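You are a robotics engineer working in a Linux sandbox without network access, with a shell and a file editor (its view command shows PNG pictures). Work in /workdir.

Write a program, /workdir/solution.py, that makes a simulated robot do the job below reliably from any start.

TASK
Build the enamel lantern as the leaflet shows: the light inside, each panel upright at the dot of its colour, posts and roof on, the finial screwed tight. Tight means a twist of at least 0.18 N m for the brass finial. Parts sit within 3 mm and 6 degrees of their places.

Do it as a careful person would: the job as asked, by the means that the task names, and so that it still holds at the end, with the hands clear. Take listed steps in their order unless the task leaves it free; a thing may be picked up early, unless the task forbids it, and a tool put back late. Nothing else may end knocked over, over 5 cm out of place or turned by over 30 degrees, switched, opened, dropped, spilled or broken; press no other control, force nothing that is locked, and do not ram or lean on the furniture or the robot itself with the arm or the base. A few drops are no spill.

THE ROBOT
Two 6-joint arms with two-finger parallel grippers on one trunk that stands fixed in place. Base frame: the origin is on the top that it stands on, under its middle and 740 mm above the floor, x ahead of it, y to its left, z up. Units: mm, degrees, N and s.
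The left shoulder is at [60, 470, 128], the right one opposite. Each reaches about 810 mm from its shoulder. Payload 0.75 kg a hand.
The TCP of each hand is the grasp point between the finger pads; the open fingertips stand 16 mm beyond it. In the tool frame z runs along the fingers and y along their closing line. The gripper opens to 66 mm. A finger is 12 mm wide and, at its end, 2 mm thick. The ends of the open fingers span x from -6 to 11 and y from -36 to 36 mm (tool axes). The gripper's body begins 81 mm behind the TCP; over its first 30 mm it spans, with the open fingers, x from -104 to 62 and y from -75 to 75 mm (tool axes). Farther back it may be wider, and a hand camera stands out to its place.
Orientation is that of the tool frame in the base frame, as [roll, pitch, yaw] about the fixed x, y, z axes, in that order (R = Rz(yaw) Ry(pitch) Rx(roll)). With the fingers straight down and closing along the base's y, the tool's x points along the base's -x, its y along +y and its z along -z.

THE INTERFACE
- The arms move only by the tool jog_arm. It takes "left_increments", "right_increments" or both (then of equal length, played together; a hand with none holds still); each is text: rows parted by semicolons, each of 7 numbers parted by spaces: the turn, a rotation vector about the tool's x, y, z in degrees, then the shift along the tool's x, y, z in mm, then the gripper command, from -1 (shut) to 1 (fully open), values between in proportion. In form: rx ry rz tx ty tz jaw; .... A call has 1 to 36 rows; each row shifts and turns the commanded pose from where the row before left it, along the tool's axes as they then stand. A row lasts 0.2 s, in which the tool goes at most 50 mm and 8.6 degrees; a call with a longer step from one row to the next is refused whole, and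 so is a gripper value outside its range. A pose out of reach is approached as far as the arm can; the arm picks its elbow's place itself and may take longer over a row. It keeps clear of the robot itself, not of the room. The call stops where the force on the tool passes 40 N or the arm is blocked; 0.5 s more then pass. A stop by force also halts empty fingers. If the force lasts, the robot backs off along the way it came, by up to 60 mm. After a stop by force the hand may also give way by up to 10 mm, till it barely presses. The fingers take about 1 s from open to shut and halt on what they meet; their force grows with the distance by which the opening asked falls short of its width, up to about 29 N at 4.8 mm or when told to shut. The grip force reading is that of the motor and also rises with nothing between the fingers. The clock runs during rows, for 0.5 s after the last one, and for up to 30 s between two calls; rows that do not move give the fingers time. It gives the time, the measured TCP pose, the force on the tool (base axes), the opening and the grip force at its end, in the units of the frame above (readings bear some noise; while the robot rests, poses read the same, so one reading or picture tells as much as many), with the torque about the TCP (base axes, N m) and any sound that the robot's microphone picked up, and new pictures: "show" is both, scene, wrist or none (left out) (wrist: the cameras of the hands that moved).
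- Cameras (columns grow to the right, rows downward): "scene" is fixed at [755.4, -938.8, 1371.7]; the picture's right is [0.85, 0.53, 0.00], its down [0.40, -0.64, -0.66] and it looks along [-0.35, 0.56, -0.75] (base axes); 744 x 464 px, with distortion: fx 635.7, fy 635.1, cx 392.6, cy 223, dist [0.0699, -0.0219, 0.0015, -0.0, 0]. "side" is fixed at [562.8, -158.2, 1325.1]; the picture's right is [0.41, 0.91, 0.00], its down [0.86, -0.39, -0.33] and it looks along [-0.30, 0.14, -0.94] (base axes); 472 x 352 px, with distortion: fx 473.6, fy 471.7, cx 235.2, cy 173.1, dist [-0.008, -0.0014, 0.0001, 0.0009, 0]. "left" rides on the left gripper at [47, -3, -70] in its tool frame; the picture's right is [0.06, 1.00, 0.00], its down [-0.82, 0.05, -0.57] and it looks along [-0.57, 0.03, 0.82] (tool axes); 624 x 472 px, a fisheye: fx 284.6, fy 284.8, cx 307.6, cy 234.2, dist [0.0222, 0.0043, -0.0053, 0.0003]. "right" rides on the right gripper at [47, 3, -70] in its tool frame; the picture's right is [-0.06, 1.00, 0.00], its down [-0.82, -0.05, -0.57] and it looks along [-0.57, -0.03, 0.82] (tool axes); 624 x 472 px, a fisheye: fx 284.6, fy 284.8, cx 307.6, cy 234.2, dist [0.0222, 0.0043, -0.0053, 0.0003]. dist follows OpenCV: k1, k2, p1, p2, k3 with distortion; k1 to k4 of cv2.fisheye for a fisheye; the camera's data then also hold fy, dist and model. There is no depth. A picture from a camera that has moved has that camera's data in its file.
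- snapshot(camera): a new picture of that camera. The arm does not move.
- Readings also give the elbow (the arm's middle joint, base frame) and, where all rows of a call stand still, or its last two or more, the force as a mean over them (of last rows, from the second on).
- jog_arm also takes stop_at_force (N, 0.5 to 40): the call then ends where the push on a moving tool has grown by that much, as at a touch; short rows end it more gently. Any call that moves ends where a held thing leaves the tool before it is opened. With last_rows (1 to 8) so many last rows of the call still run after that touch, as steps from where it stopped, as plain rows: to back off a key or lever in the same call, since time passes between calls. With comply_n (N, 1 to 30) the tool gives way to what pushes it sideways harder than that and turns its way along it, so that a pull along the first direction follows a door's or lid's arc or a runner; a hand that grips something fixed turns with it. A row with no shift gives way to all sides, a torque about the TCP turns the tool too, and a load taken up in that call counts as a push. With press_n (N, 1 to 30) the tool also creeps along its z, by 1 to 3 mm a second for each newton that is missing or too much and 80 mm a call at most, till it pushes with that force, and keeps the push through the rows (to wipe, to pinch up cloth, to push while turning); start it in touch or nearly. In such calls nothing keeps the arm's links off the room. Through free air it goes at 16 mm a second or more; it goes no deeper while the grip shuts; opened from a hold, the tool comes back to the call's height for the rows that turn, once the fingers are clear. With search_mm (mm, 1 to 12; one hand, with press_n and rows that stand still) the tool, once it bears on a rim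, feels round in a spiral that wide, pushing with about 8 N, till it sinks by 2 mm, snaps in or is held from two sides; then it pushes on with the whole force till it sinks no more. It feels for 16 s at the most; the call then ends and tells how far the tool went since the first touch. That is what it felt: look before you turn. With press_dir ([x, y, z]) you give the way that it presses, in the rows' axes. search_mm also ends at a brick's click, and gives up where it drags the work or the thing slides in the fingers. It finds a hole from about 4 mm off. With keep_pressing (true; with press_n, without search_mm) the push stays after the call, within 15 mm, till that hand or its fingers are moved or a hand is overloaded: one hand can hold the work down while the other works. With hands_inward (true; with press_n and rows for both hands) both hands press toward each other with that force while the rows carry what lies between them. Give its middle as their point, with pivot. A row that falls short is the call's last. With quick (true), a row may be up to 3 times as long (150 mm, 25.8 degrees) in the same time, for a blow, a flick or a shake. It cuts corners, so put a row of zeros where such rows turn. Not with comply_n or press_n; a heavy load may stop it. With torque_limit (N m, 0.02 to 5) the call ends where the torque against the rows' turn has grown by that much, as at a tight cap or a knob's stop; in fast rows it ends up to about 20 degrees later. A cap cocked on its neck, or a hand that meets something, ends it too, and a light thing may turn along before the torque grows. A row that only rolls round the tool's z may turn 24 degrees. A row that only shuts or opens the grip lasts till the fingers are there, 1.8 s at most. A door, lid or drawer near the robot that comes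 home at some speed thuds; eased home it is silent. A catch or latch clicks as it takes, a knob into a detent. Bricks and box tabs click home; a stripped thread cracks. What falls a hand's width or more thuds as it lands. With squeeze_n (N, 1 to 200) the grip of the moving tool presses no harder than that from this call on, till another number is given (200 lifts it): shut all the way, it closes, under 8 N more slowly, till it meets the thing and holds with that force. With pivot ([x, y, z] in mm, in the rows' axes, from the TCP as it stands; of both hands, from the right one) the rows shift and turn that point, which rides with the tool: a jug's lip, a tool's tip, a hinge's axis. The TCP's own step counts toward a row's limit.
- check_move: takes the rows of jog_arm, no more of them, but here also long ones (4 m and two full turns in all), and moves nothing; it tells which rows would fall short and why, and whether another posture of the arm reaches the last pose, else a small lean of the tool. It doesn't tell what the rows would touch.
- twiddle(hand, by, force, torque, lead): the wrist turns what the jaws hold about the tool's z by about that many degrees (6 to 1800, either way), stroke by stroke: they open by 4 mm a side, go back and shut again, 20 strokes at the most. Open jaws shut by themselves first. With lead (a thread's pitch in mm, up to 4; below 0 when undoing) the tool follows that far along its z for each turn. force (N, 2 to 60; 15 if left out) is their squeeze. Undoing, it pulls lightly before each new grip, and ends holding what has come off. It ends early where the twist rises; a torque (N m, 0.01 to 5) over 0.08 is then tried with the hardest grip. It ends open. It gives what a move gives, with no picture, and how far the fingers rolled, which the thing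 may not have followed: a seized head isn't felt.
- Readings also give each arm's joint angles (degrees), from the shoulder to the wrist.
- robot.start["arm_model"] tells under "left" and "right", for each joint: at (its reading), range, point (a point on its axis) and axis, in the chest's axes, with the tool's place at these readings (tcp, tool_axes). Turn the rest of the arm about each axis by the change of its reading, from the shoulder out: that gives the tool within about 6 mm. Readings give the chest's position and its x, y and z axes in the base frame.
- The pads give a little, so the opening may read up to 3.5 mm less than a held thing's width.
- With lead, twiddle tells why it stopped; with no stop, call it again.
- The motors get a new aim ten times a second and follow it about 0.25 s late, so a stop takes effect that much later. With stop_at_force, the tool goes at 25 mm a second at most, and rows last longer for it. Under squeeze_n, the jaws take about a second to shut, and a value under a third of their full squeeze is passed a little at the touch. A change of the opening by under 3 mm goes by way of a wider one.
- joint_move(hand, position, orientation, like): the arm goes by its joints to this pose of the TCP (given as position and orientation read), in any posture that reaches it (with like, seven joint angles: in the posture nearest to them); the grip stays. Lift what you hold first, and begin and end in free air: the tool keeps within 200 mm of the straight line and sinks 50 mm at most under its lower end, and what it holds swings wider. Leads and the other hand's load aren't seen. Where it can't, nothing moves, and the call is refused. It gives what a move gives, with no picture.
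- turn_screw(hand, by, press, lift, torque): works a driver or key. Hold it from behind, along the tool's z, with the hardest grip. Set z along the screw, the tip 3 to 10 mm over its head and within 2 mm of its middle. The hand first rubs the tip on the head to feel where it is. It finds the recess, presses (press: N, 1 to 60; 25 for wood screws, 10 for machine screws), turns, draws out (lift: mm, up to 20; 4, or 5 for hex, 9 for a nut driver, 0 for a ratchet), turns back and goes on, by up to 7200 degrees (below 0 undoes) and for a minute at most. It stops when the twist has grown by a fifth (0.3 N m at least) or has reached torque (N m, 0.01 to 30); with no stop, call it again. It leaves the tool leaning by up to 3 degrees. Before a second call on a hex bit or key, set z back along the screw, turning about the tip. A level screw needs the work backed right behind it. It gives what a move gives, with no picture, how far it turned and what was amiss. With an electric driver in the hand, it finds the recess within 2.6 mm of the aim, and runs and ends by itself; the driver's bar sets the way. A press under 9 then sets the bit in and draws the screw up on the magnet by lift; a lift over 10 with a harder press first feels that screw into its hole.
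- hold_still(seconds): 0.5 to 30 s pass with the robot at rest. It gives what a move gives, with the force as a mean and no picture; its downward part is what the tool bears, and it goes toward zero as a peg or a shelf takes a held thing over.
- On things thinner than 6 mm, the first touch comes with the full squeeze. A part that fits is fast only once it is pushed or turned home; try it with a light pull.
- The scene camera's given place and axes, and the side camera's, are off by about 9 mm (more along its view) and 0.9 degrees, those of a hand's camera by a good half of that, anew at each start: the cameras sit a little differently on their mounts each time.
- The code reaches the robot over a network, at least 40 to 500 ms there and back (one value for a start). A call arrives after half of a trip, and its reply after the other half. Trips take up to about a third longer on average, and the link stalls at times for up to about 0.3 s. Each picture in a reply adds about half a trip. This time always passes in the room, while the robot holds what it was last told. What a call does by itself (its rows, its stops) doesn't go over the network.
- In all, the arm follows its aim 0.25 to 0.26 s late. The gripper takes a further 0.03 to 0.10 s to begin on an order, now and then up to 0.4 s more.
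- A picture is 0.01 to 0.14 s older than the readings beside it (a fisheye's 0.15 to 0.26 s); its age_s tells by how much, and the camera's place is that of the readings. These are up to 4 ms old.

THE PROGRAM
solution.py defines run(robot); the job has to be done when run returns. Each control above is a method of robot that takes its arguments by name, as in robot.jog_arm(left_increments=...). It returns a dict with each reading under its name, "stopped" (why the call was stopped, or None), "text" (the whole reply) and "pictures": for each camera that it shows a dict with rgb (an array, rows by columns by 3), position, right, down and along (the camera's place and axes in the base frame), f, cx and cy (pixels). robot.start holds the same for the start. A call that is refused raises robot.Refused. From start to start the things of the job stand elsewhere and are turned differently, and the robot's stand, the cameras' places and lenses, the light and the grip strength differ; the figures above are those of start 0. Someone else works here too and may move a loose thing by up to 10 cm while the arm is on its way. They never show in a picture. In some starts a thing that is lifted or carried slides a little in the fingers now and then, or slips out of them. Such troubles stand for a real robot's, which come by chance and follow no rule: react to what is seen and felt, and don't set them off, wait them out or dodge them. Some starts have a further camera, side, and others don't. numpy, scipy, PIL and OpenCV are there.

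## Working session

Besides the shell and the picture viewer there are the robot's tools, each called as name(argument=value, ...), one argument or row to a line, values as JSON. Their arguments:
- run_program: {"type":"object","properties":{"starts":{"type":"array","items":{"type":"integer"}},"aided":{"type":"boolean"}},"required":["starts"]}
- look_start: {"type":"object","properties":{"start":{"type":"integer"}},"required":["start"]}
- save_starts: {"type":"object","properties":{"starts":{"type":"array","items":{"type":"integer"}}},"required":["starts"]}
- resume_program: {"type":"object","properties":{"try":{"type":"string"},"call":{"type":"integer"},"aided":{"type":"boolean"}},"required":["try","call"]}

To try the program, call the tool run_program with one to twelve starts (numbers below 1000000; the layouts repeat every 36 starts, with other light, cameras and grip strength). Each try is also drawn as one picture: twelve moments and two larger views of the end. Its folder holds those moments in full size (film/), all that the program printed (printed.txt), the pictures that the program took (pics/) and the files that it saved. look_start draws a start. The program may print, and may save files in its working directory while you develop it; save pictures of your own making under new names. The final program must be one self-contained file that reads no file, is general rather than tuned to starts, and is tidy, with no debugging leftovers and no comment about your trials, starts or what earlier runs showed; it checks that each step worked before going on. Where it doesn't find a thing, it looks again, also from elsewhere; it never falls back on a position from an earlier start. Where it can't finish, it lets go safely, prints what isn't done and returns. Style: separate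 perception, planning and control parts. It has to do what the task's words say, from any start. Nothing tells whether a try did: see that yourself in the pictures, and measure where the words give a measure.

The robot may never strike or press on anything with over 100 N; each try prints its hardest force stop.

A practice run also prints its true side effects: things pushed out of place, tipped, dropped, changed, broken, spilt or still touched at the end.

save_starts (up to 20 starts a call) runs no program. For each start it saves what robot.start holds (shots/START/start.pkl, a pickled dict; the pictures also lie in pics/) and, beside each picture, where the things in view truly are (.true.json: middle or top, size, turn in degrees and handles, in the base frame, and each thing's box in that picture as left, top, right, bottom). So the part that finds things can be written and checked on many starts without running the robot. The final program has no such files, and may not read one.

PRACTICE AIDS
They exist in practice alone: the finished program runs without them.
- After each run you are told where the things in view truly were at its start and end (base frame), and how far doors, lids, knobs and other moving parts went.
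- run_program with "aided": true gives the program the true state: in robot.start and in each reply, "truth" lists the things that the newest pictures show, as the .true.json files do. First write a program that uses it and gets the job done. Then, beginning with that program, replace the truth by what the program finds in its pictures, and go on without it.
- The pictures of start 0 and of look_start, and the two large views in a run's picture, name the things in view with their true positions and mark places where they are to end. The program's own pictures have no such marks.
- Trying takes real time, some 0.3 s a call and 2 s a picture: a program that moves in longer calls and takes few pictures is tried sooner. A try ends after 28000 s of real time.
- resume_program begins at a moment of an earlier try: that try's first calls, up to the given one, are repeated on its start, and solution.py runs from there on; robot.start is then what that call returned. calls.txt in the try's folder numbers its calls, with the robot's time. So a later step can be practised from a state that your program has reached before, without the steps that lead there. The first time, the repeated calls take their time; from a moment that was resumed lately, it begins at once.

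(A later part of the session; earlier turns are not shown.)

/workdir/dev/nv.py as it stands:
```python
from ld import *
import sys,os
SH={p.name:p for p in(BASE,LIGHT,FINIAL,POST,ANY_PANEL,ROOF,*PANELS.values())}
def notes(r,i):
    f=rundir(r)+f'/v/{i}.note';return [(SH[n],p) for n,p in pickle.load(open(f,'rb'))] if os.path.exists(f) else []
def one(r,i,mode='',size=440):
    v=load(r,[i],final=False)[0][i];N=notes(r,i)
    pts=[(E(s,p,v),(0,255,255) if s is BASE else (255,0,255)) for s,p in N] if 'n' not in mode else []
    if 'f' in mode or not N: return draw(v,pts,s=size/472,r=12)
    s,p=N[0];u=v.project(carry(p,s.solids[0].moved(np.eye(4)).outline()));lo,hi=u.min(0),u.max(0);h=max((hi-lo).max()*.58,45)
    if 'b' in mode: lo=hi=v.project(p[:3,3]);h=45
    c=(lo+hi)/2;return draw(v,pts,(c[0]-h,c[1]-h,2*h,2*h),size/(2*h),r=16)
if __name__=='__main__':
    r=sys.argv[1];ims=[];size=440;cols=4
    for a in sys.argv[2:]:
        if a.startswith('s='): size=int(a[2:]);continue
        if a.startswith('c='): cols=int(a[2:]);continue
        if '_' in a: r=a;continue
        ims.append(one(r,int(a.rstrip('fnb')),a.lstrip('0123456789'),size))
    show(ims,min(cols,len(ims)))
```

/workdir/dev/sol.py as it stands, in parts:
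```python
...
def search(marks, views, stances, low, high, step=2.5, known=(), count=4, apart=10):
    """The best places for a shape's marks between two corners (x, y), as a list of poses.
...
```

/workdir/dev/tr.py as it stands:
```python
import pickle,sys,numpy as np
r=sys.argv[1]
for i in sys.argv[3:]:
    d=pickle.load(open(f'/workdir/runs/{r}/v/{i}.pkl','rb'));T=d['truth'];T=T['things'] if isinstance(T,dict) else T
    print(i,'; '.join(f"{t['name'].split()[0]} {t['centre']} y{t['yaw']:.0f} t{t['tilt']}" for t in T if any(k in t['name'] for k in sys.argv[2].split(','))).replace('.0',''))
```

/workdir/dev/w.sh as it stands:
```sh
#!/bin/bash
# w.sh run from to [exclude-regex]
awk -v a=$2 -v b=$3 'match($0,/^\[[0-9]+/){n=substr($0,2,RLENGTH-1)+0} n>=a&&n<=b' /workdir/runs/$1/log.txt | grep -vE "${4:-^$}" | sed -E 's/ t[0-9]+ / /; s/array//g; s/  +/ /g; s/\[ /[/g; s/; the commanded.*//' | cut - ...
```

```bash
cd /workdir; grep "pick " runs/03[16]_*/log.txt | python3 -c "
import sys,re
for l in sys.stdin:
    m=re.search(r'pick (.*?) (-?[0-9.]+) (-?[0-9.]+) ',l)
    if m and (float(m[2])<0.4 or float(m[3])<0.45): print(re.sub(' +',' ',l.strip())[5:150])
"; python3 dev/sm.py '036_start115'
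```

```text
031_start64/log.txt:[34 t148 v30] pick light 0.38 0.42 [-0.07 0.41 -0.02 0.24 1.21 1.17]
031_start71/log.txt:[71 t302 v51] pick teal panel 0.3 0.69 [ 0.16 -0.09 0.13 0.4 0.28 -0.95]
031_start73/log.txt:[112 t466 v76] pick teal panel 0.36 0.73 [ 0.14 0.74 0.45 -1.39 0.61 -0.56]
031_start74/log.txt:[58 t246 v43] pick blue panel 0.24 0.53 [ 0.05 -0.01 -0.19 0.64 0.19 -1.1 ]
031_start74/log.txt:[82 t347 v57] pick teal panel 0.38 0.68 [ 0.02 -0.76 -0.31 1.14 0.11 -0.42]
031_start75/log.txt:[34 t136 v30] pick light 0.69 0.3 [-0.32 -1.03 0.09 2.34 0.23 0.84]
031_start77/log.txt:[34 t133 v30] pick light 0.09 -0.12 [ 0.07 0.16 -0.12 0.77 0.5 0.52]
031_start88/log.txt:[34 t132 v30] pick light 0.3 0.48 [-0.1 0.32 -0.11 -0.07 -0.01 0.15]
031_start88/log.txt:[199 t730 v113] pick post 0.8 0.4 [ 0.24 0.33 0.02 -5.52 6.57 -1.37]
031_start91/log.txt:[34 t148 v30] pick light 0.21 -0.03 [-0.57 0.18 0.08 -0.42 -0.31 -0.5 ]
031_start94/log.txt:[88 t398 v61] pick teal panel 0.31 0.6 [-0.07 0.15 0.56 -0.04 -0.2 0.09]
036_start112/log.txt:[87 t398 v62] pick teal panel 0.38 0.66 [ 0.18 0.19 -0.6 -0.52 0.28 0.16]
036_start112/log.txt:[102 t464 v72] pick teal panel 0.3 0.67 [ 0.11 0.73 -0.24 -1.02 0.24 -0.9 ]
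036_start114/log.txt:[278 t1052 v163] pick finial 0.0 -0.01 [ 0.04 0.03 0. -0.03 -0.18 -0.07]
036_start115/log.txt:[331 t1527 v217] pick teal panel 0.03 0.24 [-1.88 -1.11 -3.99 0.2 -8.06 -2.26]
036_start115/log.txt:[339 t1565 v223] pick teal panel 0.06 -0.02 [ 0.12 -1.19 -1.98 3.96 -5.7 1.72]
036_start117/log.txt:[65 t288 v48] pick blue panel 0.17 0.48 [ 0.05 0.73 0.18 -0.26 0.07 -1.49]
036_start117/log.txt:[79 t353 v57] pick teal panel -0.06 0.48 [ 0. 0.79 -0.31 -0.54 -0.18 -1.55]
036_start117/log.txt:[87 t386 v63] pick teal panel -0.08 0.49 [ 0.04 0.28 0.01 0.22 -0.05 -1.07]
036_start117/log.txt:[95 t419 v69] pick teal panel -0.08 0.48 [ 0.04 0.32 -0.39 -0.18 0.34 -0.65]
036_start117/log.txt:[103 t451 v75] pick teal panel -0.04 0.5 [ 0.1 0.27 -0.16 -0.14 -0.29 -1.15]
036_start117/log.txt:[111 t484 v81] pick teal panel -0.11 0.47 [ 0.06 0.27 -0.4 0. 0.3 -1.12]
036_start119/log.txt:[82 t338 v58] pick teal panel 0.39 0.75 [ 0.14 0.1 -0.36 -0.38 -0.18 -0.84]
036_start120/log.txt:[47 t180 v37] pick teal panel -0.1 0.48 [ 0.01 0.06 -0.01 0.85 -0.19 -1.63]
036_start120/log.txt:[55 t212 v43] pick teal panel 0.03 0.48 [-0.22 0.93 -1.1 -1.56 -0.95 -1.76]
036_start120/log.txt:[63 t244 v49] pick teal panel -0.02 0.45 [-0.17 1.06 -0.88 -1.76 -0.38 -0.07]
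036_start120/log.txt:[71 t276 v55] pick teal panel 0.1 0.4 [ 0.05 1.47 2.51 6.6 -0.55 1.55]
036_start120/log.txt:[79 t308 v61] pick teal panel -0.02 0.51 [-0.09 0.16 -1. 1.27 -0.57 -0.74]
036_start121/log.txt:[295 t1181 v181] pick finial 0.35 0.18 [-0.14 -0.02 -0.03 0.3 -0.27 -1.15]
036_start123/log.txt:[107 t439 v72] pick teal panel 0.35 0.69 [-0.05 -0.22 0.16 -0. -0.14 -0.67]
036_start125/log.txt:[71 t306 v51] pick teal panel 0.23 0.64 [-0.3 -0.44 -0.15 0.78 -0.4 -0.37]
== 036_start115
 !!7 v7 the right camera does not show the base clearly
41 v36 ligh .78/1.2 R49 (-2.0,1.2) (-0.3,-1.1) (0.8,0.3) T161 (0.5,0.6) H0.1 R0.72/0.81 b0.68/183
56 v43 yell .72/.99 R29 (3.6,-2.2) (-0.4,5.9) (1.4,-0.7) (1.6,-1.1) (1.9,0.7) (1.4,0.7) T10 (-4.7,0.5) (0.9,-0.6) (0.3,-0.4) T11 (-2.1,0.8) (0.1,1.1) T10 (-2.4,-1.8) (-5.0,-3.1) (-3.0,-1.0) (1.3,-2.3) (-4.7,-2.2) T11 (1.1,1.6) (0.2,2.1) T11 (-8.0,-3.2) (0.8,-1.4) T4 (4.5,-0.0) H5.6 !!92 v65 the yellow panel does not go all the way in b0.55/40
 !!97 v69 the base is nowhere to be seen
 !!99 v71 the yellow panel cannot be brought there as it is held
111 v75 yell .78/.87 L0 (-0.2,-3.5) (-5.0,2.8) (0.7,-0.5) T3 (0.1,-0.2) H1.3 R0.72/0.95 b0.82/213
124 v82 blue .84/1.0 R46 (-1.8,-0.8) (9.8,4.8) (-0.0,-0.5) T10 (-1.7,1.4) (1.4,-0.2) (-1.5,0.8) (0.3,-0.3) T10 (-0.7,2.7) (2.0,3.6) (1.9,2.3) T9 (-10.9,-2.0) (0.7,-2.5) (-1.5,-0.8) T6 (-0.3,0.5) H2.5 R0.26/0.57 b0.45/16
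152 v99 teal .77/1.0 R45 (-0.2,-1.7) (5.6,2.4) (-4.6,-2.0) (5.2,1.1) (0.1,-0.1) T10 (-8.3,-1.3) (5.5,1.8) (0.8,-0.1) T10 (0.7,2.1) T10 (-9.4,-2.3) (0.6,-1.7) (2.3,-3.0) (-0.2,-1.1) T8 (0.6,1.2) (1.6,3.4) (0.8,0.6) (-0.8,1.3) T4 (-2.2,2.5) H2.5 R0.01/0.12 [187 v122 leans 7 -4 7] !!187 v122 a teal panel is gone from the lantern b0.37/16
220 v149 teal .72/1.0 R55 (-0.6,0.2) (1.8,-0.9) (0.1,-1.1) (0.8,-1.1) (0.1,-1.7) (-0.6,-0.1) T9 (0.7,-0.3) T9 (0.0,0.6) (2.2,0.7) (1.7,1.7) T9 (-3.8,-3.4) (-1.2,-1.8) T9 (1.3,1.0) (0.2,3.1) (-2.6,-0.2) (-2.4,2.6) (0.2,2.3) T13 (-2.6,-2.2) (0.4,-2.1) T13 (-3.5,-0.6) (-2.0,-0.5) T14 (0.8,-1.2) (1.2,-0.9) T16 (-1.9,2.3) (0.4,3.9) (0.2,3.4) (-0.7,2.5) (-0.1,2.9) T20 (-2.7,-5.9) (-1.7,-3.7) (-2.3,-4.0) (-6.3,3.0) (2.4,1.8) T21 (-1.1,4.0) (-2.9,1.3) (-0.9,3.1) (-3.5,1.3) (-0.3,2.4) T25 (3.3,1.2) (5.4,1.6) (6.6,2.4) <STOPPED stopped in row 23 (right hand): the forc> !!287 v191 the right arm stopped in row 23 (right hand): the force on the tool passed its limit at 40 N (the readings are from after the stop); the commanded pose is now the measured one b0.36/8
 !!292 v195 the base is nowhere to be seen
305 v201 teal .69/.99 R56 (1.1,1.7) (-1.7,-1.4) (4.1,0.7) (-0.5,0.5) T9 (-0.8,-2.0) (-0.1,-1.9) (-0.6,0.2) T8 (-0.4,0.4) (2.5,1.4) (1.2,0.0) (-0.1,-0.5) (0.9,0.3) T6 (4.6,0.1) H4.9 R0.03/0.76 b0.35/12
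331 v217 teal .03/.24 !!331 v217 the teal panel is not where it was
339 v223 teal .06/-0.0 !!339 v223 the teal panel is not where it was
 !!345 v228 the teal panel cannot be brought to its place from where it is
 !!347 v230 the teal panel cannot be brought to its place from where it is
 !!349 v232 the teal panel cannot be brought to its place from where it is
 <END real 1688 cpu 119>
```

```bash
cd /workdir; cat src/60_control.py
```

```text
# ----------------------------------------------------------------------------------------------
# Control
# ----------------------------------------------------------------------------------------------

# How far each joint trails its command because of friction.
PLAY = np.array([0.4, 0.8, 0.45, 0.25, 0.3, 0.4])
SWING = np.array([0.6, 0.5, 0.5, 0.6, 0.6, 0.8])


class Hand:
    """Drives one arm through lists of joint readings, making up for the joints' friction."""

    def __init__(self, robot, side):
        self.robot, self.side = robot, side
        self.arm = Arm(side, robot.start)
        self.read(robot.start)
        self.aim = self.joints  # the readings that the present command should lead to
        self.slack = np.zeros(6)  # which way each joint trails, from -1 to 1
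        self.asked_opening = FULL_OPENING
        self.thing, self.held = None, None  # what is in the fingers, and its pose in the tool frame

    def read(self, reply):
        self.reply = reply
        self.joints = self.arm.drawn_joints(self.arm.read_pose(reply))
        self.opening = reply[self.side + "_opening"]

    @property
    def pose(self):
        return self.arm.pose(self.joints)

    @property
    def wrist(self):
        """The last joint's angle, counted about the tool's z axis."""
        return self.arm.sign * self.aim[5]

    @property
    def twisting(self):
        """The torque with which the motor turns the tool about its z axis."""
        return -self.pose[:3, 2] @ self.reply[self.side + "_ft_torque"]

    @property
    def loaded(self):
        """Whether the opening is that of the thing which should be in the fingers."""
        return self.thing is not None and abs(self.opening - self.thing.part.width + 1) < 4

    def router(self, world):
        if self.thing is None:
            return Router(self.arm, world.obstacles(), self.asked_opening)
        return carrier(self.arm, world, self.thing, self.held)

    def view(self):
        """The picture that came with the last reply."""
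        return View(self.arm, self.joints, self.opening, self.reply["pictures"][self.side])

    def rows(self, path):
        rows, before = [], self.arm.drawn_pose(self.aim + PLAY * self.slack)
        for joints in path:
            self.slack = np.clip(self.slack + (joints - self.aim) / 0.08, -1, 1)
            self.aim = joints
            pose = self.arm.drawn_pose(joints + PLAY * self.slack)
            rows.append(np.r_[twist(inv(before) @ pose), self.asked_opening / FULL_OPENING * 2 - 1])
            before = pose
        return np.array(rows)

    def play(self, path, heed=1.0, look=False, **options):
        """Goes through the readings, one a row.  Later moves make up for the share `heed` of the miss
        at the end: all of it after a long move, half after a repeated one, none after a touch."""
        aim, slack = self.aim, self.slack
        rows = self.rows([*path, *[path[-1]] * 5] if look else path)
        if norm(rows[:, :3], axis=1).max() > 8.5 or norm(rows[:, 3:6], axis=1).max() > 49:
            options["quick"] = True
        for first in range(0, len(rows), 36):
            if look and first + 36 >= len(rows):
                options["show"] = "wrist"
            text = ";".join(" ".join(f"{value:.4f}" for value in row) for row in rows[first:first + 36])
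            try:
                self.read(self.robot.jog_arm(**{self.side + "_increments": text}, **options))
            except self.robot.Refused as refusal:
                self.aim, self.slack = self.joints if first else aim, slack
                raise Trouble(f"the {self.side} arm does not move: {refusal}") from refusal
            if self.reply["stopped"]:
                self.aim, self.slack = self.joints, np.zeros(6)
                raise Stop(f"the {self.side} arm {self.reply['stopped']}")
        self.aim = self.aim + heed * (self.joints - self.aim)
        return self.view() if look else None

    def paced(self, leg, speed=1.0):
        """Rows along a leg that begin and end gently."""
        leg = np.array(leg)
        length = sum(rows_needed(self.arm, a, b) for a, b in zip(leg, leg[1:])) / speed
        count = int(np.ceil(length + min(2, 2 * np.sqrt(length))))
        pace = np.minimum(np.minimum(np.arange(count) + 1, count - np.arange(count)), 3)
        at = np.cumsum(pace) / pace.sum() * (len(leg) - 1)
        return list(np.array([np.interp(at, np.arange(len(leg)), column) for column in leg.T]).T)

    def travel(self, router, goal, speed=1.0, look=False):
        legs = router.any_route(self.joints, goal)
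        if legs is None:
            raise Trouble(f"there is no free way for the {self.side} arm")
        return self.play([joints for leg in legs for joints in self.paced(leg, speed)], look=look)

    def reach(self, pose):
        joints = self.arm.joints(pose, spare=-4)
        if joints is None:
            raise Trouble(f"the {self.side} arm does not reach that far")
        return joints

    def line(self, start, poses, pitch):
        """Rows from these readings straight through the poses, about pitch apart."""
        path = [start]
        for pose in poses:
            step = twist(inv(self.arm.pose(path[-1])) @ pose)
            leg = straight(self.arm, path[-1], pose, int(max(norm(step[3:]), 3 * norm(step[:3])) / pitch) + 1)
            if leg is None:
                raise Trouble(f"the {self.side} arm does not reach that far")
            path += leg[1:]
        return path[1:]

    def slide(self, poses, pitch, **options):
        return self.play(self.line(self.aim, poses, pitch), **options)

    def run_in(self, poses, back=(), **options):
        """Goes by way of `back` to the first pose, swings out a little and comes slowly through the
        rest.  Each joint so arrives from one side, and friction acts the same on every try."""
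        first = self.reach(poses[0])
        ahead = self.line(first, poses[1:], 2.5)
        way = np.where(ahead[len(ahead) // 2] - first < -0.1, -1, 1)
        swing = [first - part * SWING * way for part in (0.5, 1, 1, 0.67, 0.33, 0)]
        return self.play(self.line(self.aim, [*back, poses[0]], 7) + swing + ahead, **options)

    def arrive(self, router, pose):
        """Travels to a pose and comes the last of the way slowly from above; returns the view there."""
        goal = self.reach(pose)
        above = self.arm.joints(shifted(pose, 10 * Z), spare=-3)
        if above is None or router.clearance(above) < min(router.clearance(goal), 4):
            return self.travel(router, goal, look=True)
        self.travel(router, above)
        return self.run_in([self.arm.pose(above), pose], look=True)

    def rise(self, height, **options):
        """Goes straight up by that much, or as far as the arm reaches."""
        start = self.pose
        while height > 3 and self.arm.joints(shifted(start, height * Z), spare=-3) is None:
            height -= 3
        return self.slide([shifted(start, height * Z)], 5, **options)

    def sink(self, depth, pitch):
        """Lowers the command by that much, whether the hand can follow or not."""
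        self.slide([shifted(self.arm.pose(self.aim), -depth * Z)], pitch, heed=0)

    def roll(self, angle, pace, about=np.zeros(3), advance=0.0, **options):
        """Turns the hand about a line along its fingers through a point in the tool frame."""
        start = self.arm.pose(self.aim) @ frame(position=about)
        path = [self.reach(start @ spun(part * angle) @ frame(position=part * advance * Z - about))
                for part in np.linspace(0, 1, int(abs(angle) / pace) + 2)[1:]]
        self.play(path, heed=0, **options)

    def spread(self):
        """Lets empty fingers open fully with the next move, which clears the camera's view."""
        if self.thing is None:
            self.asked_opening = FULL_OPENING

    def set_opening(self, opening):
        self.asked_opening = min(opening, FULL_OPENING)
        self.play([self.aim], heed=0)
```

```bash
cd /workdir; dev/w.sh 036_start115 0 126 'held|wider|jog|truth' 170 | head -150; python3 dev/tr.py 036_start115 base 50
```

```text
[7 v7] MISHAP the right camera does not show the base clearly
[32 v31] cal [1.21 1.32 1.28 1.07 1.95 1.19 4.2 3.4 2.3 5.77 3.49 1.43] [-0. -0. 40.1 265.45 48.7 -0. ]
[32 v31] stock ['yellow', 'blue', 'teal', 'yellow', 'blue', 'teal'] 
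 yellow panel [124.95 -276.85 65.77] [0.02 0. 1. ] 
 yellow panel [51.03 -277.14 65.99] [-0. -0. 1.] 
 teal panel [125.28 -186.73 66.04] [0. -0. 1.] 
 blue panel [50.67 -186.83 66.4 ] [-0.01 -0. 1. ] 
 blue panel [200.12 -276.75 65.75] [0.01 -0. 1. ] 
 teal panel [200.05 -186.65 66.04] [0.01 -0. 1. ] 
 post [36.79 317.88 62.82] [0.01 0. 1. ] 
 post [91.4 317.01 63.23] [0.02 -0.01 1. ] 
 post [36.38 258.31 62.02] [0.01 -0. 1. ] 
 post [90.95 258.19 62.06] [0.01 -0. 1. ] 
 post [90.66 198.69 62.39] [0.01 0. 1. ] 
 post [34.53 194.41 59.78] [0. 0.01 1. ] 
 roof [238.43 286.96 17.73] [0.01 0.01 1. ] 
 light [321.56 -274.83 22.44] [0.3 0.94 -0.18] 
 finial [273.42 -111.54 9.79] [0.08 1. -0.03]
[32 v31] MARK
[36 v34] tumble 0.96 287.0
[36 v34] inspect light True [321.6 -276.71 24.82] [0.44 -0.01 0.9 ]
[38 v35] base 0.87 451.88 606 [-0.06 0.13 0.01 -0.34 -0.14 0.3 ]
[41 v36] pick light 0.78 1.2 [0.04 -0.58 0.01 0.23 -0.31 0.4 ]
[42 v36] at grasp [-0.23 -0.62 -0.43 1.19 2.12 -2.63]
[43 v36] at grasp [0.31 0.37 0.28 0.5 -0.9 -0.33]
[45 v37] insert light right [78.76 26.11 103.4 -74.5 29.45 -81.36] 49.12
[47 v38] base 0.92 207.63 252 [-0. -0. 0.02 0.25 -0.2 -0.26]
[47 v38] seen [-2. 1.21 190.13]
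[48 v39] base 0.91 196.17 238 [0. -0. -0.01 -0.09 0.29 -0.02]
[48 v39] seen [-0.28 -1.05 174.29]
[49 v40] base 0.93 196.63 236 [-0. -0. -0.01 -0.3 -0.12 0.05]
[49 v40] seen [0.8 0.27 174.14]
[50 v40] tried [0.84 0.24 161.3 ] [0.4, -0.1, 2.2]
[52 v41] base 0.68 182.72 335 [0. -0. -0.03 0.19 0.55 0.45]
[52 v41] seen [0.45 0.63 0.15]
[52 v41] home [0.45 0.63 0.15] [-1.3, -0.5, 5.5] 0.84
[54 v42] base 0.74 203.51 331 [0.04 0.05 0.02 -0.01 -0.09 0.42]
[54 v42] RELEASED 0.72 0.81 [0.08 0.25 -0.17 0.13 -0.59 0.5 ]
[54 v42] MARK
[56 v43] pick yellow panel 0.72 0.99 [-0.01 -0.28 0.45 0.98 -0.4 -0.15]
[57 v43] at grasp [-0.25 0.21 -0.01 0.24 -0.28 0.89]
[59 v44] insert yellow panel right [68.05 33.52 63.17 1.63 54.26 -4.55] 29.36
[60 v45] base 0.64 67.4 128 [-0.31 0.07 -0.11 0.22 -0.7 -0.35]
[60 v45] seen [3.63 -2.24 28.6 ]
[61 v46] base 0.65 76.99 152 [0.22 -0.85 0.09 0.25 -0.14 -0.17]
[61 v46] seen [-0.39 5.94 13.75]
[62 v47] base 0.71 89.17 156 [0.21 -0.18 -0.11 0.2 0.31 -0.4 ]
[62 v47] seen [1.45 -0.71 16.96]
[63 v48] base 0.68 89.49 157 [0.08 -0.03 0.18 -0.09 0.02 0.07]
[63 v48] seen [1.63 -1.13 16.34]
[64 v49] base 0.69 88.6 155 [-0.17 0.09 -0.12 -0.12 -0.03 0.06]
[64 v49] seen [1.9 0.67 15.55]
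[65 v50] base 0.68 87.27 156 [0. 0.26 -0.04 -0.26 -0.24 0.32]
[65 v50] seen [1.39 0.68 15.21]
[66 v50] tried [5.7 0.64 9.56] [1.2, 4.6, 8.0]
[68 v51] base 0.73 84.69 141 [0.17 0.17 0.21 0.11 0.25 -0.39]
[68 v51] seen [-4.7 0.48 14.35]
[69 v52] base 0.71 81.76 148 [-0.09 -0.14 -0.05 0.36 0.02 -0.38]
[69 v52] seen [0.86 -0.56 17.09]
[70 v53] base 0.68 84.52 158 [-0.02 -0. -0.11 -0.01 0.05 -0.3 ]
[70 v53] seen [0.33 -0.44 16.19]
[71 v53] tried [5.28 -0.35 10.65] [1.5, 4.6, 7.4]
[73 v54] base 0.69 78.17 144 [0.02 0.23 0.16 -0.12 -0.1 0.58]
[73 v54] seen [-2.14 0.77 16.18]
[74 v55] base 0.66 71.62 129 [-0.02 0.52 0.07 -0.3 -0.31 0.47]
[74 v55] seen [0.13 1.1 14.5 ]
[75 v55] tried [4.56 1.59 10.29] [1.3, 3.2, 6.2]
[77 v56] base 0.68 75.2 134 [0.22 -0.03 -0.04 0.03 0.34 0.23]
[77 v56] seen [-2.36 -1.77 15.48]
[78 v57] base 0.63 61.92 122 [0.57 -2.06 -0.15 0.91 0.2 -1.32]
[78 v57] seen [-5. -3.09 15.04]
[79 v58] base 0.69 68.56 131 [-0.64 2. 0.29 -1.01 -0.42 1.06]
[79 v58] seen [-2.96 -0.98 15.48]
[80 v59] base 0.66 65.21 123 [0.25 0.13 0.17 0.21 -0.04 0.1 ]
[80 v59] seen [1.33 -2.29 15.17]
[81 v60] base 0.64 65.56 126 [0.02 -0.01 0. -0.14 -0.26 -0.01]
[81 v60] seen [-4.72 -2.16 16.12]
[82 v60] tried [0.23 -2.1 10.54] [-0.4, 3.3, 6.7]
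[84 v61] base 0.55 50.96 114 [0.09 -0.1 -0.02 -0. 0.41 -0.05]
[84 v61] seen [1.05 1.63 14.99]
[85 v62] base 0.66 57.66 109 [-0.5 -0.28 -0.28 0.1 -0.16 -0.31]
[85 v62] seen [0.24 2.1 15.19]
[86 v62] tried [4.74 2.14 10.66] [1.5, 3.7, 7.3]
[88 v63] base 0.6 51.28 109 [-0.02 -0.27 -0.14 0.04 0.05 0.16]
[88 v63] seen [-7.99 -3.25 15.17]
[89 v64] base 0.62 39.77 84 [0.08 -0.18 -0.1 -0.02 -0.02 0.03]
[89 v64] seen [0.84 -1.4 13.4 ]
[90 v64] tried [1.03 -0.71 4.5 ] [-1.1, -2.7, 3.4]
[91 v65] base 0.62 47.03 93 [-0. -0.13 0.11 0.6 -0.15 -0.41]
[91 v65] seen [4.53 -0.01 5.59]
[91 v65] home [4.53 -0.01 5.59] [4.2, 8.4, 0.9] 0.04
[92 v65] MISHAP the yellow panel does not go all the way in
[92 v65] MARK
[95 v67] find lantern None
[95 v67] find lantern None
[97 v69] find lantern None
[97 v69] find lantern None
[97 v69] MISHAP the base is nowhere to be seen
[97 v69] MARK
[99 v71] find lantern [-0.06 0.69 -0.32 -1.02 0.22 -1.12]
[99 v71] MARK
[103 v72] set down 10.0 [119.87 59.09 4.69]
[104 v72] set down 0 [118.26 58.44 -0.8 ]
[108 v74] find lantern [-0.13 0.15 0.24 -0.61 0.29 1.13]
[111 v75] pick yellow panel 0.78 0.87 [-0.01 -0.22 -0.61 -1.73 2.69 0.33]
[112 v75] at grasp [0.07 0.08 -0.07 1.32 -0.36 -0.47]
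[114 v76] insert yellow panel left [58.64 15.08 87.72 3.72 74.41 -49.09] 0.14
[115 v77] base 0.85 213.32 327 [0.08 -0.47 -0.05 0.57 0.71 0.11]
[115 v77] seen [-0.25 -3.51 36.19]
[116 v78] base 0.9 253.43 365 [-0.33 0.39 -0.01 -0.55 -0.35 -0.51]
[116 v78] seen [-4.98 2.84 15.92]
[117 v79] base 0.85 224.28 339 [-0.01 -0.06 0.01 -0.23 0.03 -0.23]
[117 v79] seen [0.74 -0.49 15.97]
[118 v79] tried [-0.51 0.09 2.59] [-0.4, -1.0, 2.5]
[119 v80] base 0.82 224.63 349 [-0.14 0.11 0.04 0.14 -0.01 0.05]
[119 v80] seen [0.07 -0.25 1.26]
[119 v80] home [0.07 -0.25 1.26] [0.1, -1.2, 1.9] -0.0
[120 v80] LEANS {60: 6}
[121 v81] base 0.85 323.96 462 [0.13 -0.08 -0. 0.34 -0.26 0.36]
[121 v81] RELEASED 0.72 0.95 [0.1 7.34 -0.29 -1.09 -0.1 -1.69]
[121 v81] MARK
[124 v82] pick blue panel 0.84 1.03 [-0.11 -0.7 0.45 2.04 -0.38 0.18]
[125 v82] at grasp [-0. 0.01 0.06 -0.19 -0.48 -0.62]
50 lantern [265, 46, 94] y100 t0
```

```bash
cd /workdir; dev/w.sh 036_start115 121 190 'wider|jog|truth' 170 | head -120; cd dev; python3 nv.py 036_start115 50f 53f 64f 65f 66f 69f s=480 c=3
```

```text
[121 v81] base 0.85 323.96 462 [0.13 -0.08 -0. 0.34 -0.26 0.36]
[121 v81] RELEASED 0.72 0.95 [0.1 7.34 -0.29 -1.09 -0.1 -1.69]
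[121 v81] MARK
[124 v82] pick blue panel 0.84 1.03 [-0.11 -0.7 0.45 2.04 -0.38 0.18]
[125 v82] at grasp [-0. 0.01 0.06 -0.19 -0.48 -0.62]
[127 v83] held 45.3 0.79 0.83 [76.24 0.04 88.82] [0.1 0.44 -0.05]
[127 v83] insert blue panel right [58.91 35.54 66.37 46.98 68.39 -87.34] 45.62
[128 v84] held 45.3 0.25 0.76 [76.28 0.14 88.51] [0.1 -0.25 0.19]
[128 v84] base 0.52 26.39 67 [1.91 -0.19 0.07 0.28 1.85 -2.46]
[128 v84] seen [-1.76 -0.79 28.74]
[129 v85] held 45.3 0.43 0.8 [72.18 1.26 92.9 ] [0.54 -2.88 -0.17]
[129 v85] base 0.52 26.31 66 [-1.16 -0.11 -0.77 -0.06 -3.44 3.8 ]
[129 v85] seen [9.81 4.76 12.63]
[130 v86] held 45.3 0.19 0.79 [72.18 1.29 93.18] [-0.03 0.08 -0.21]
[130 v86] base 0.62 34.55 81 [-0.17 -0.1 1. 0.46 1.01 -0.68]
[130 v86] seen [-0.01 -0.51 15.45]
[131 v86] tried [4.09 -1.37 10.08] [1.5, 2.7, 6.9]
[133 v87] held 45.3 0.34 0.77 [74.07 1.58 91.3 ] [0.18 1.44 0.1 ]
[133 v87] base 0.58 29.41 71 [0.11 -0.07 0.03 0.21 0.09 -0.22]
[133 v87] seen [-1.66 1.41 14.83]
[134 v88] held 45.3 0.14 0.75 [73.99 1.57 91.25] [-0.01 0. 0.1 ]
[134 v88] base 0.49 27.1 72 [-0.08 0.01 -0.65 -0.34 -1.34 1.39]
[134 v88] seen [1.35 -0.19 14.68]
[135 v89] held 45.3 0.32 0.76 [74.04 1.57 91.16] [0. 0.08 0.03]
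[135 v89] base 0.65 27.01 71 [0.09 -0.05 0.55 0.23 1.2 -0.94]
[135 v89] seen [-1.52 0.76 16.29]
[136 v90] held 45.3 0.32 0.75 [73.98 1.59 91.35] [-0. 0.01 -0.09]
[136 v90] base 0.52 23.16 71 [0.06 -0.01 0.03 0.01 0.15 0.26]
[136 v90] seen [0.34 -0.29 14.9 ]
[137 v90] tried [4.05 -0.79 9.73] [3.1, 3.4, 7.2]
[139 v91] held 45.3 0.45 0.85 [75.69 1.82 89.46] [0.09 1.34 0.16]
[139 v91] base 0.62 29.03 61 [-0.24 0.26 -1.25 -1.03 -1.65 1. ]
[139 v91] seen [-0.72 2.74 15.12]
[140 v92] held 45.3 0.5 0.87 [75.78 1.82 89.32] [-0.01 0.15 0.03]
[140 v92] base 0.66 29.03 56 [-0. -0.04 -0.14 -0.06 -0.15 0.02]
[140 v92] seen [1.97 3.58 13.73]
[141 v93] held 45.3 0.47 0.87 [75.88 1.82 89.61] [-0.06 0.28 -0.27]
[141 v93] base 0.67 30.57 58 [-0.38 0.16 -0.47 -0.31 -1.03 0.53]
[141 v93] seen [1.93 2.26 13.25]
[142 v93] tried [3.69 1.81 8.72] [0.6, 0.0, 4.9]
[144 v94] held 45.3 0.3 0.79 [81.46 0.46 83.84] [-0.5 3.54 0.03]
[144 v94] base 0.53 28.38 75 [0.44 -0.31 1.68 1.5 2.49 -1.56]
[144 v94] seen [-10.92 -2.04 16.02]
[145 v95] held 45.3 0.28 0.85 [81.17 0.5 83.98] [0.05 -0.28 0.13]
[145 v95] base 0.53 23.58 58 [0.03 0.08 0.59 -0.53 -1.44 1.58]
[145 v95] seen [0.65 -2.5 14.07]
[146 v96] held 45.3 0.26 0.82 [81.17 0.55 84.2 ] [0.04 -0.13 -0.14]
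[146 v96] base 0.63 24.9 59 [-0.03 -0.03 -0.28 0.46 1.39 -1.45]
[146 v96] seen [-1.54 -0.81 17.51]
[147 v96] tried [1.48 0.57 5.93] [0.6, 1.5, 2.4]
[148 v97] held 45.3 0.34 0.89 [81.83 0.36 83.46] [-0.15 0.92 -0.01]
[148 v97] base 0.5 22.07 62 [0.02 -0.07 -0.03 0.07 0.74 -0.62]
[148 v97] seen [-0.33 0.54 2.54]
[148 v97] home [-0.33 0.54 2.54] [0.4, -1.5, 1.5] -0.0
[149 v97] LEANS {60: 6, 130: -3}
[150 v98] base 0.45 15.52 51 [0.09 0.12 0.04 -0.36 -0.21 0.22]
[150 v98] RELEASED 0.26 0.57 [-0.13 -1.63 -0.53 -0.67 -0.17 -1.88]
[150 v98] MARK
[152 v99] pick teal panel 0.77 1.04 [-0.02 -0.27 0.14 -0.6 -0.22 -0.56]
[153 v99] at grasp [-0.37 0.08 -0.24 -1.65 0.4 0.04]
[155 v100] held 45.1 0.77 0.8 [77.04 -0.66 87.97] [0.27 -0.05 0.44]
[155 v100] insert teal panel right [76.73 33.7 69.24 -45.72 63.76 81.25] 45.18
[156 v101] held 45.1 0.28 0.78 [77.26 -0.53 87.92] [-0.07 -0.06 -0.12]
[156 v101] base 0.51 25.59 65 [-1.22 -0.64 -0.52 -0.61 -0.26 -1.3 ]
[156 v101] seen [-0.21 -1.73 29.02]
[157 v102] held 45.1 0.32 0.75 [73.26 0.58 92.23] [-0.5 2.51 -0.19]
[157 v102] base 0.52 23.6 69 [0.39 0.44 -0.31 0.03 0.45 1.01]
[157 v102] seen [5.57 2.35 16.17]
[158 v103] held 45.1 0.27 0.73 [77.39 -0.48 87.75] [0.44 -2.64 0.5 ]
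[158 v103] base 0.49 24.85 71 [-0.36 -0.47 0.1 -0.13 0.02 -0.01]
[158 v103] seen [-4.59 -1.96 16.07]
[159 v104] held 45.1 0.28 0.71 [73.34 0.61 92.28] [-0.45 2.54 -0.3 ]
[159 v104] base 0.47 24.06 72 [0.36 0.58 -0.01 -0.11 0.17 0.01]
[159 v104] seen [5.18 1.11 15.4 ]
[160 v105] held 45.1 0.21 0.74 [73.27 0.69 92.49] [0.01 -0.21 -0.11]
[160 v105] base 0.49 28.62 82 [-0.44 -0.45 0.1 0.17 -0.44 -0.4 ]
[160 v105] seen [0.05 -0.06 14.76]
[161 v105] tried [3.26 1.72 10.13] [-0.1, 1.3, 6.9]
[163 v106] held 45.1 0.29 0.73 [78.59 -0.58 86.55] [0.48 -3.23 0.72]
[163 v106] base 0.51 32.71 80 [0.02 -0.03 0.42 -0.44 0. 0.7 ]
[163 v106] seen [-8.26 -1.3 13.38]
[164 v107] held 45.1 0.27 0.74 [74.41 0.55 91.22] [-0.46 2.56 -0.21]
[164 v107] base 0.46 21.49 68 [0.43 0.46 -0.54 0.53 0.22 -0.27]
[164 v107] seen [5.49 1.83 17.22]
[165 v108] held 45.1 0.25 0.77 [74.32 0.61 91.48] [0.04 -0.28 -0.13]
[165 v108] base 0.45 24.48 74 [-0.27 -0.36 -0.1 -0.22 -0.03 0.28]
[165 v108] seen [0.78 -0.14 14.84]
[166 v108] tried [3.44 1.46 10.15] [0.6, 1.9, 6.3]
[168 v109] held 45.1 0.36 0.81 [75.22 0.65 90.46] [-0.02 -0.78 0.11]
[168 v109] base 0.42 18.84 66 [0.04 -0.23 0.11 -0.53 1.04 1.16]
[168 v109] seen [0.67 2.13 15.9 ]
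[169 v109] tried [3.63 2.76 10.09] [-0.1, 2.0, 7.4]
[171 v110] held 45.1 0.33 0.79 [80.41 -0.55 84.29] [0.4 -2.97 0.73]
[171 v110] base 0.47 30.76 79 [-0.47 -0.62 0.37 -0.18 -0.14 0.06]
[171 v110] seen [-9.37 -2.32 13.75]
[172 v111] held 45.1 0.26 0.82 [80.24 -0.57 84.48] [0.02 0.18 -0. ]
[172 v111] base 0.44 23.45 59 [0.61 0.73 0.48 -1.71 1.44 2.33]
[172 v111] seen [0.58 -1.71 16.44]
[173 v112] held 45.1 0.31 0.79 [80.23 -0.58 84.51] [0. 0.05 -0.01]
[173 v112] base 0.51 24.56 59 [0.69 0.68 0.45 -1.77 1.71 2.82]
[173 v112] seen [2.31 -3.04 14.9 ]
[174 v113] held 45.1 0.26 0.82 [80.3 -0.55 84.48] [-0.01 -0.08 -0.03]
[174 v113] base 0.44 24.09 62 [0.1 0.26 0.04 -0.47 0.27 0.71]
[174 v113] seen [-0.24 -1.15 14.88]
[175 v113] tried [1.39 -0.51 8.38] [-0.3, 2.1, 6.5]
[177 v114] held 45.1 0.32 0.86 [79.16 -0.04 85.93] [-0.23 0.79 -0.14]
[177 v114] base 0.39 21.28 66 [-0.07 0.11 -0. -0.37 0.02 0.03]
[177 v114] seen [0.57 1.18 14.28]
[178 v115] held 45.1 0.39 0.84 [77.26 0.48 88.07] [-0.24 1.33 -0.08]
[178 v115] base 0.37 18.01 73 [-0.05 -0.26 -0.74 1.7 -0.58 -1.84]
[178 v115] seen [1.61 3.38 15.84]
[179 v116] held 45.1 0.35 0.84 [77.24 0.53 88.16] [-0.02 -0.04 -0.05]
[179 v116] base 0.39 21.85 70 [-0.01 0.17 -0.01 -0.2 -0.19 -0.34]
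[179 v116] seen [0.84 0.6 13.56]
[180 v117] held 45.1 0.4 0.84 [77.24 0.55 88.14] [-0.01 -0.01 0.02]
[180 v117] base 0.44 24.55 77 [-0.15 -0.11 -0.67 1.77 -1.33 -1.84]
[180 v117] seen [-0.81 1.27 15.46]
[181 v117] tried [-1.17 1.77 3.94] [0.3, 0.7, 2.5]
[182 v118] held 45.1 0.37 0.78 [76.61 0.73 88.9 ] [-0.05 0.3 -0.09]
[182 v118] base 0.51 36.43 92 [-0.25 0.02 -0.34 1.31 -1.14 -2.02]
```

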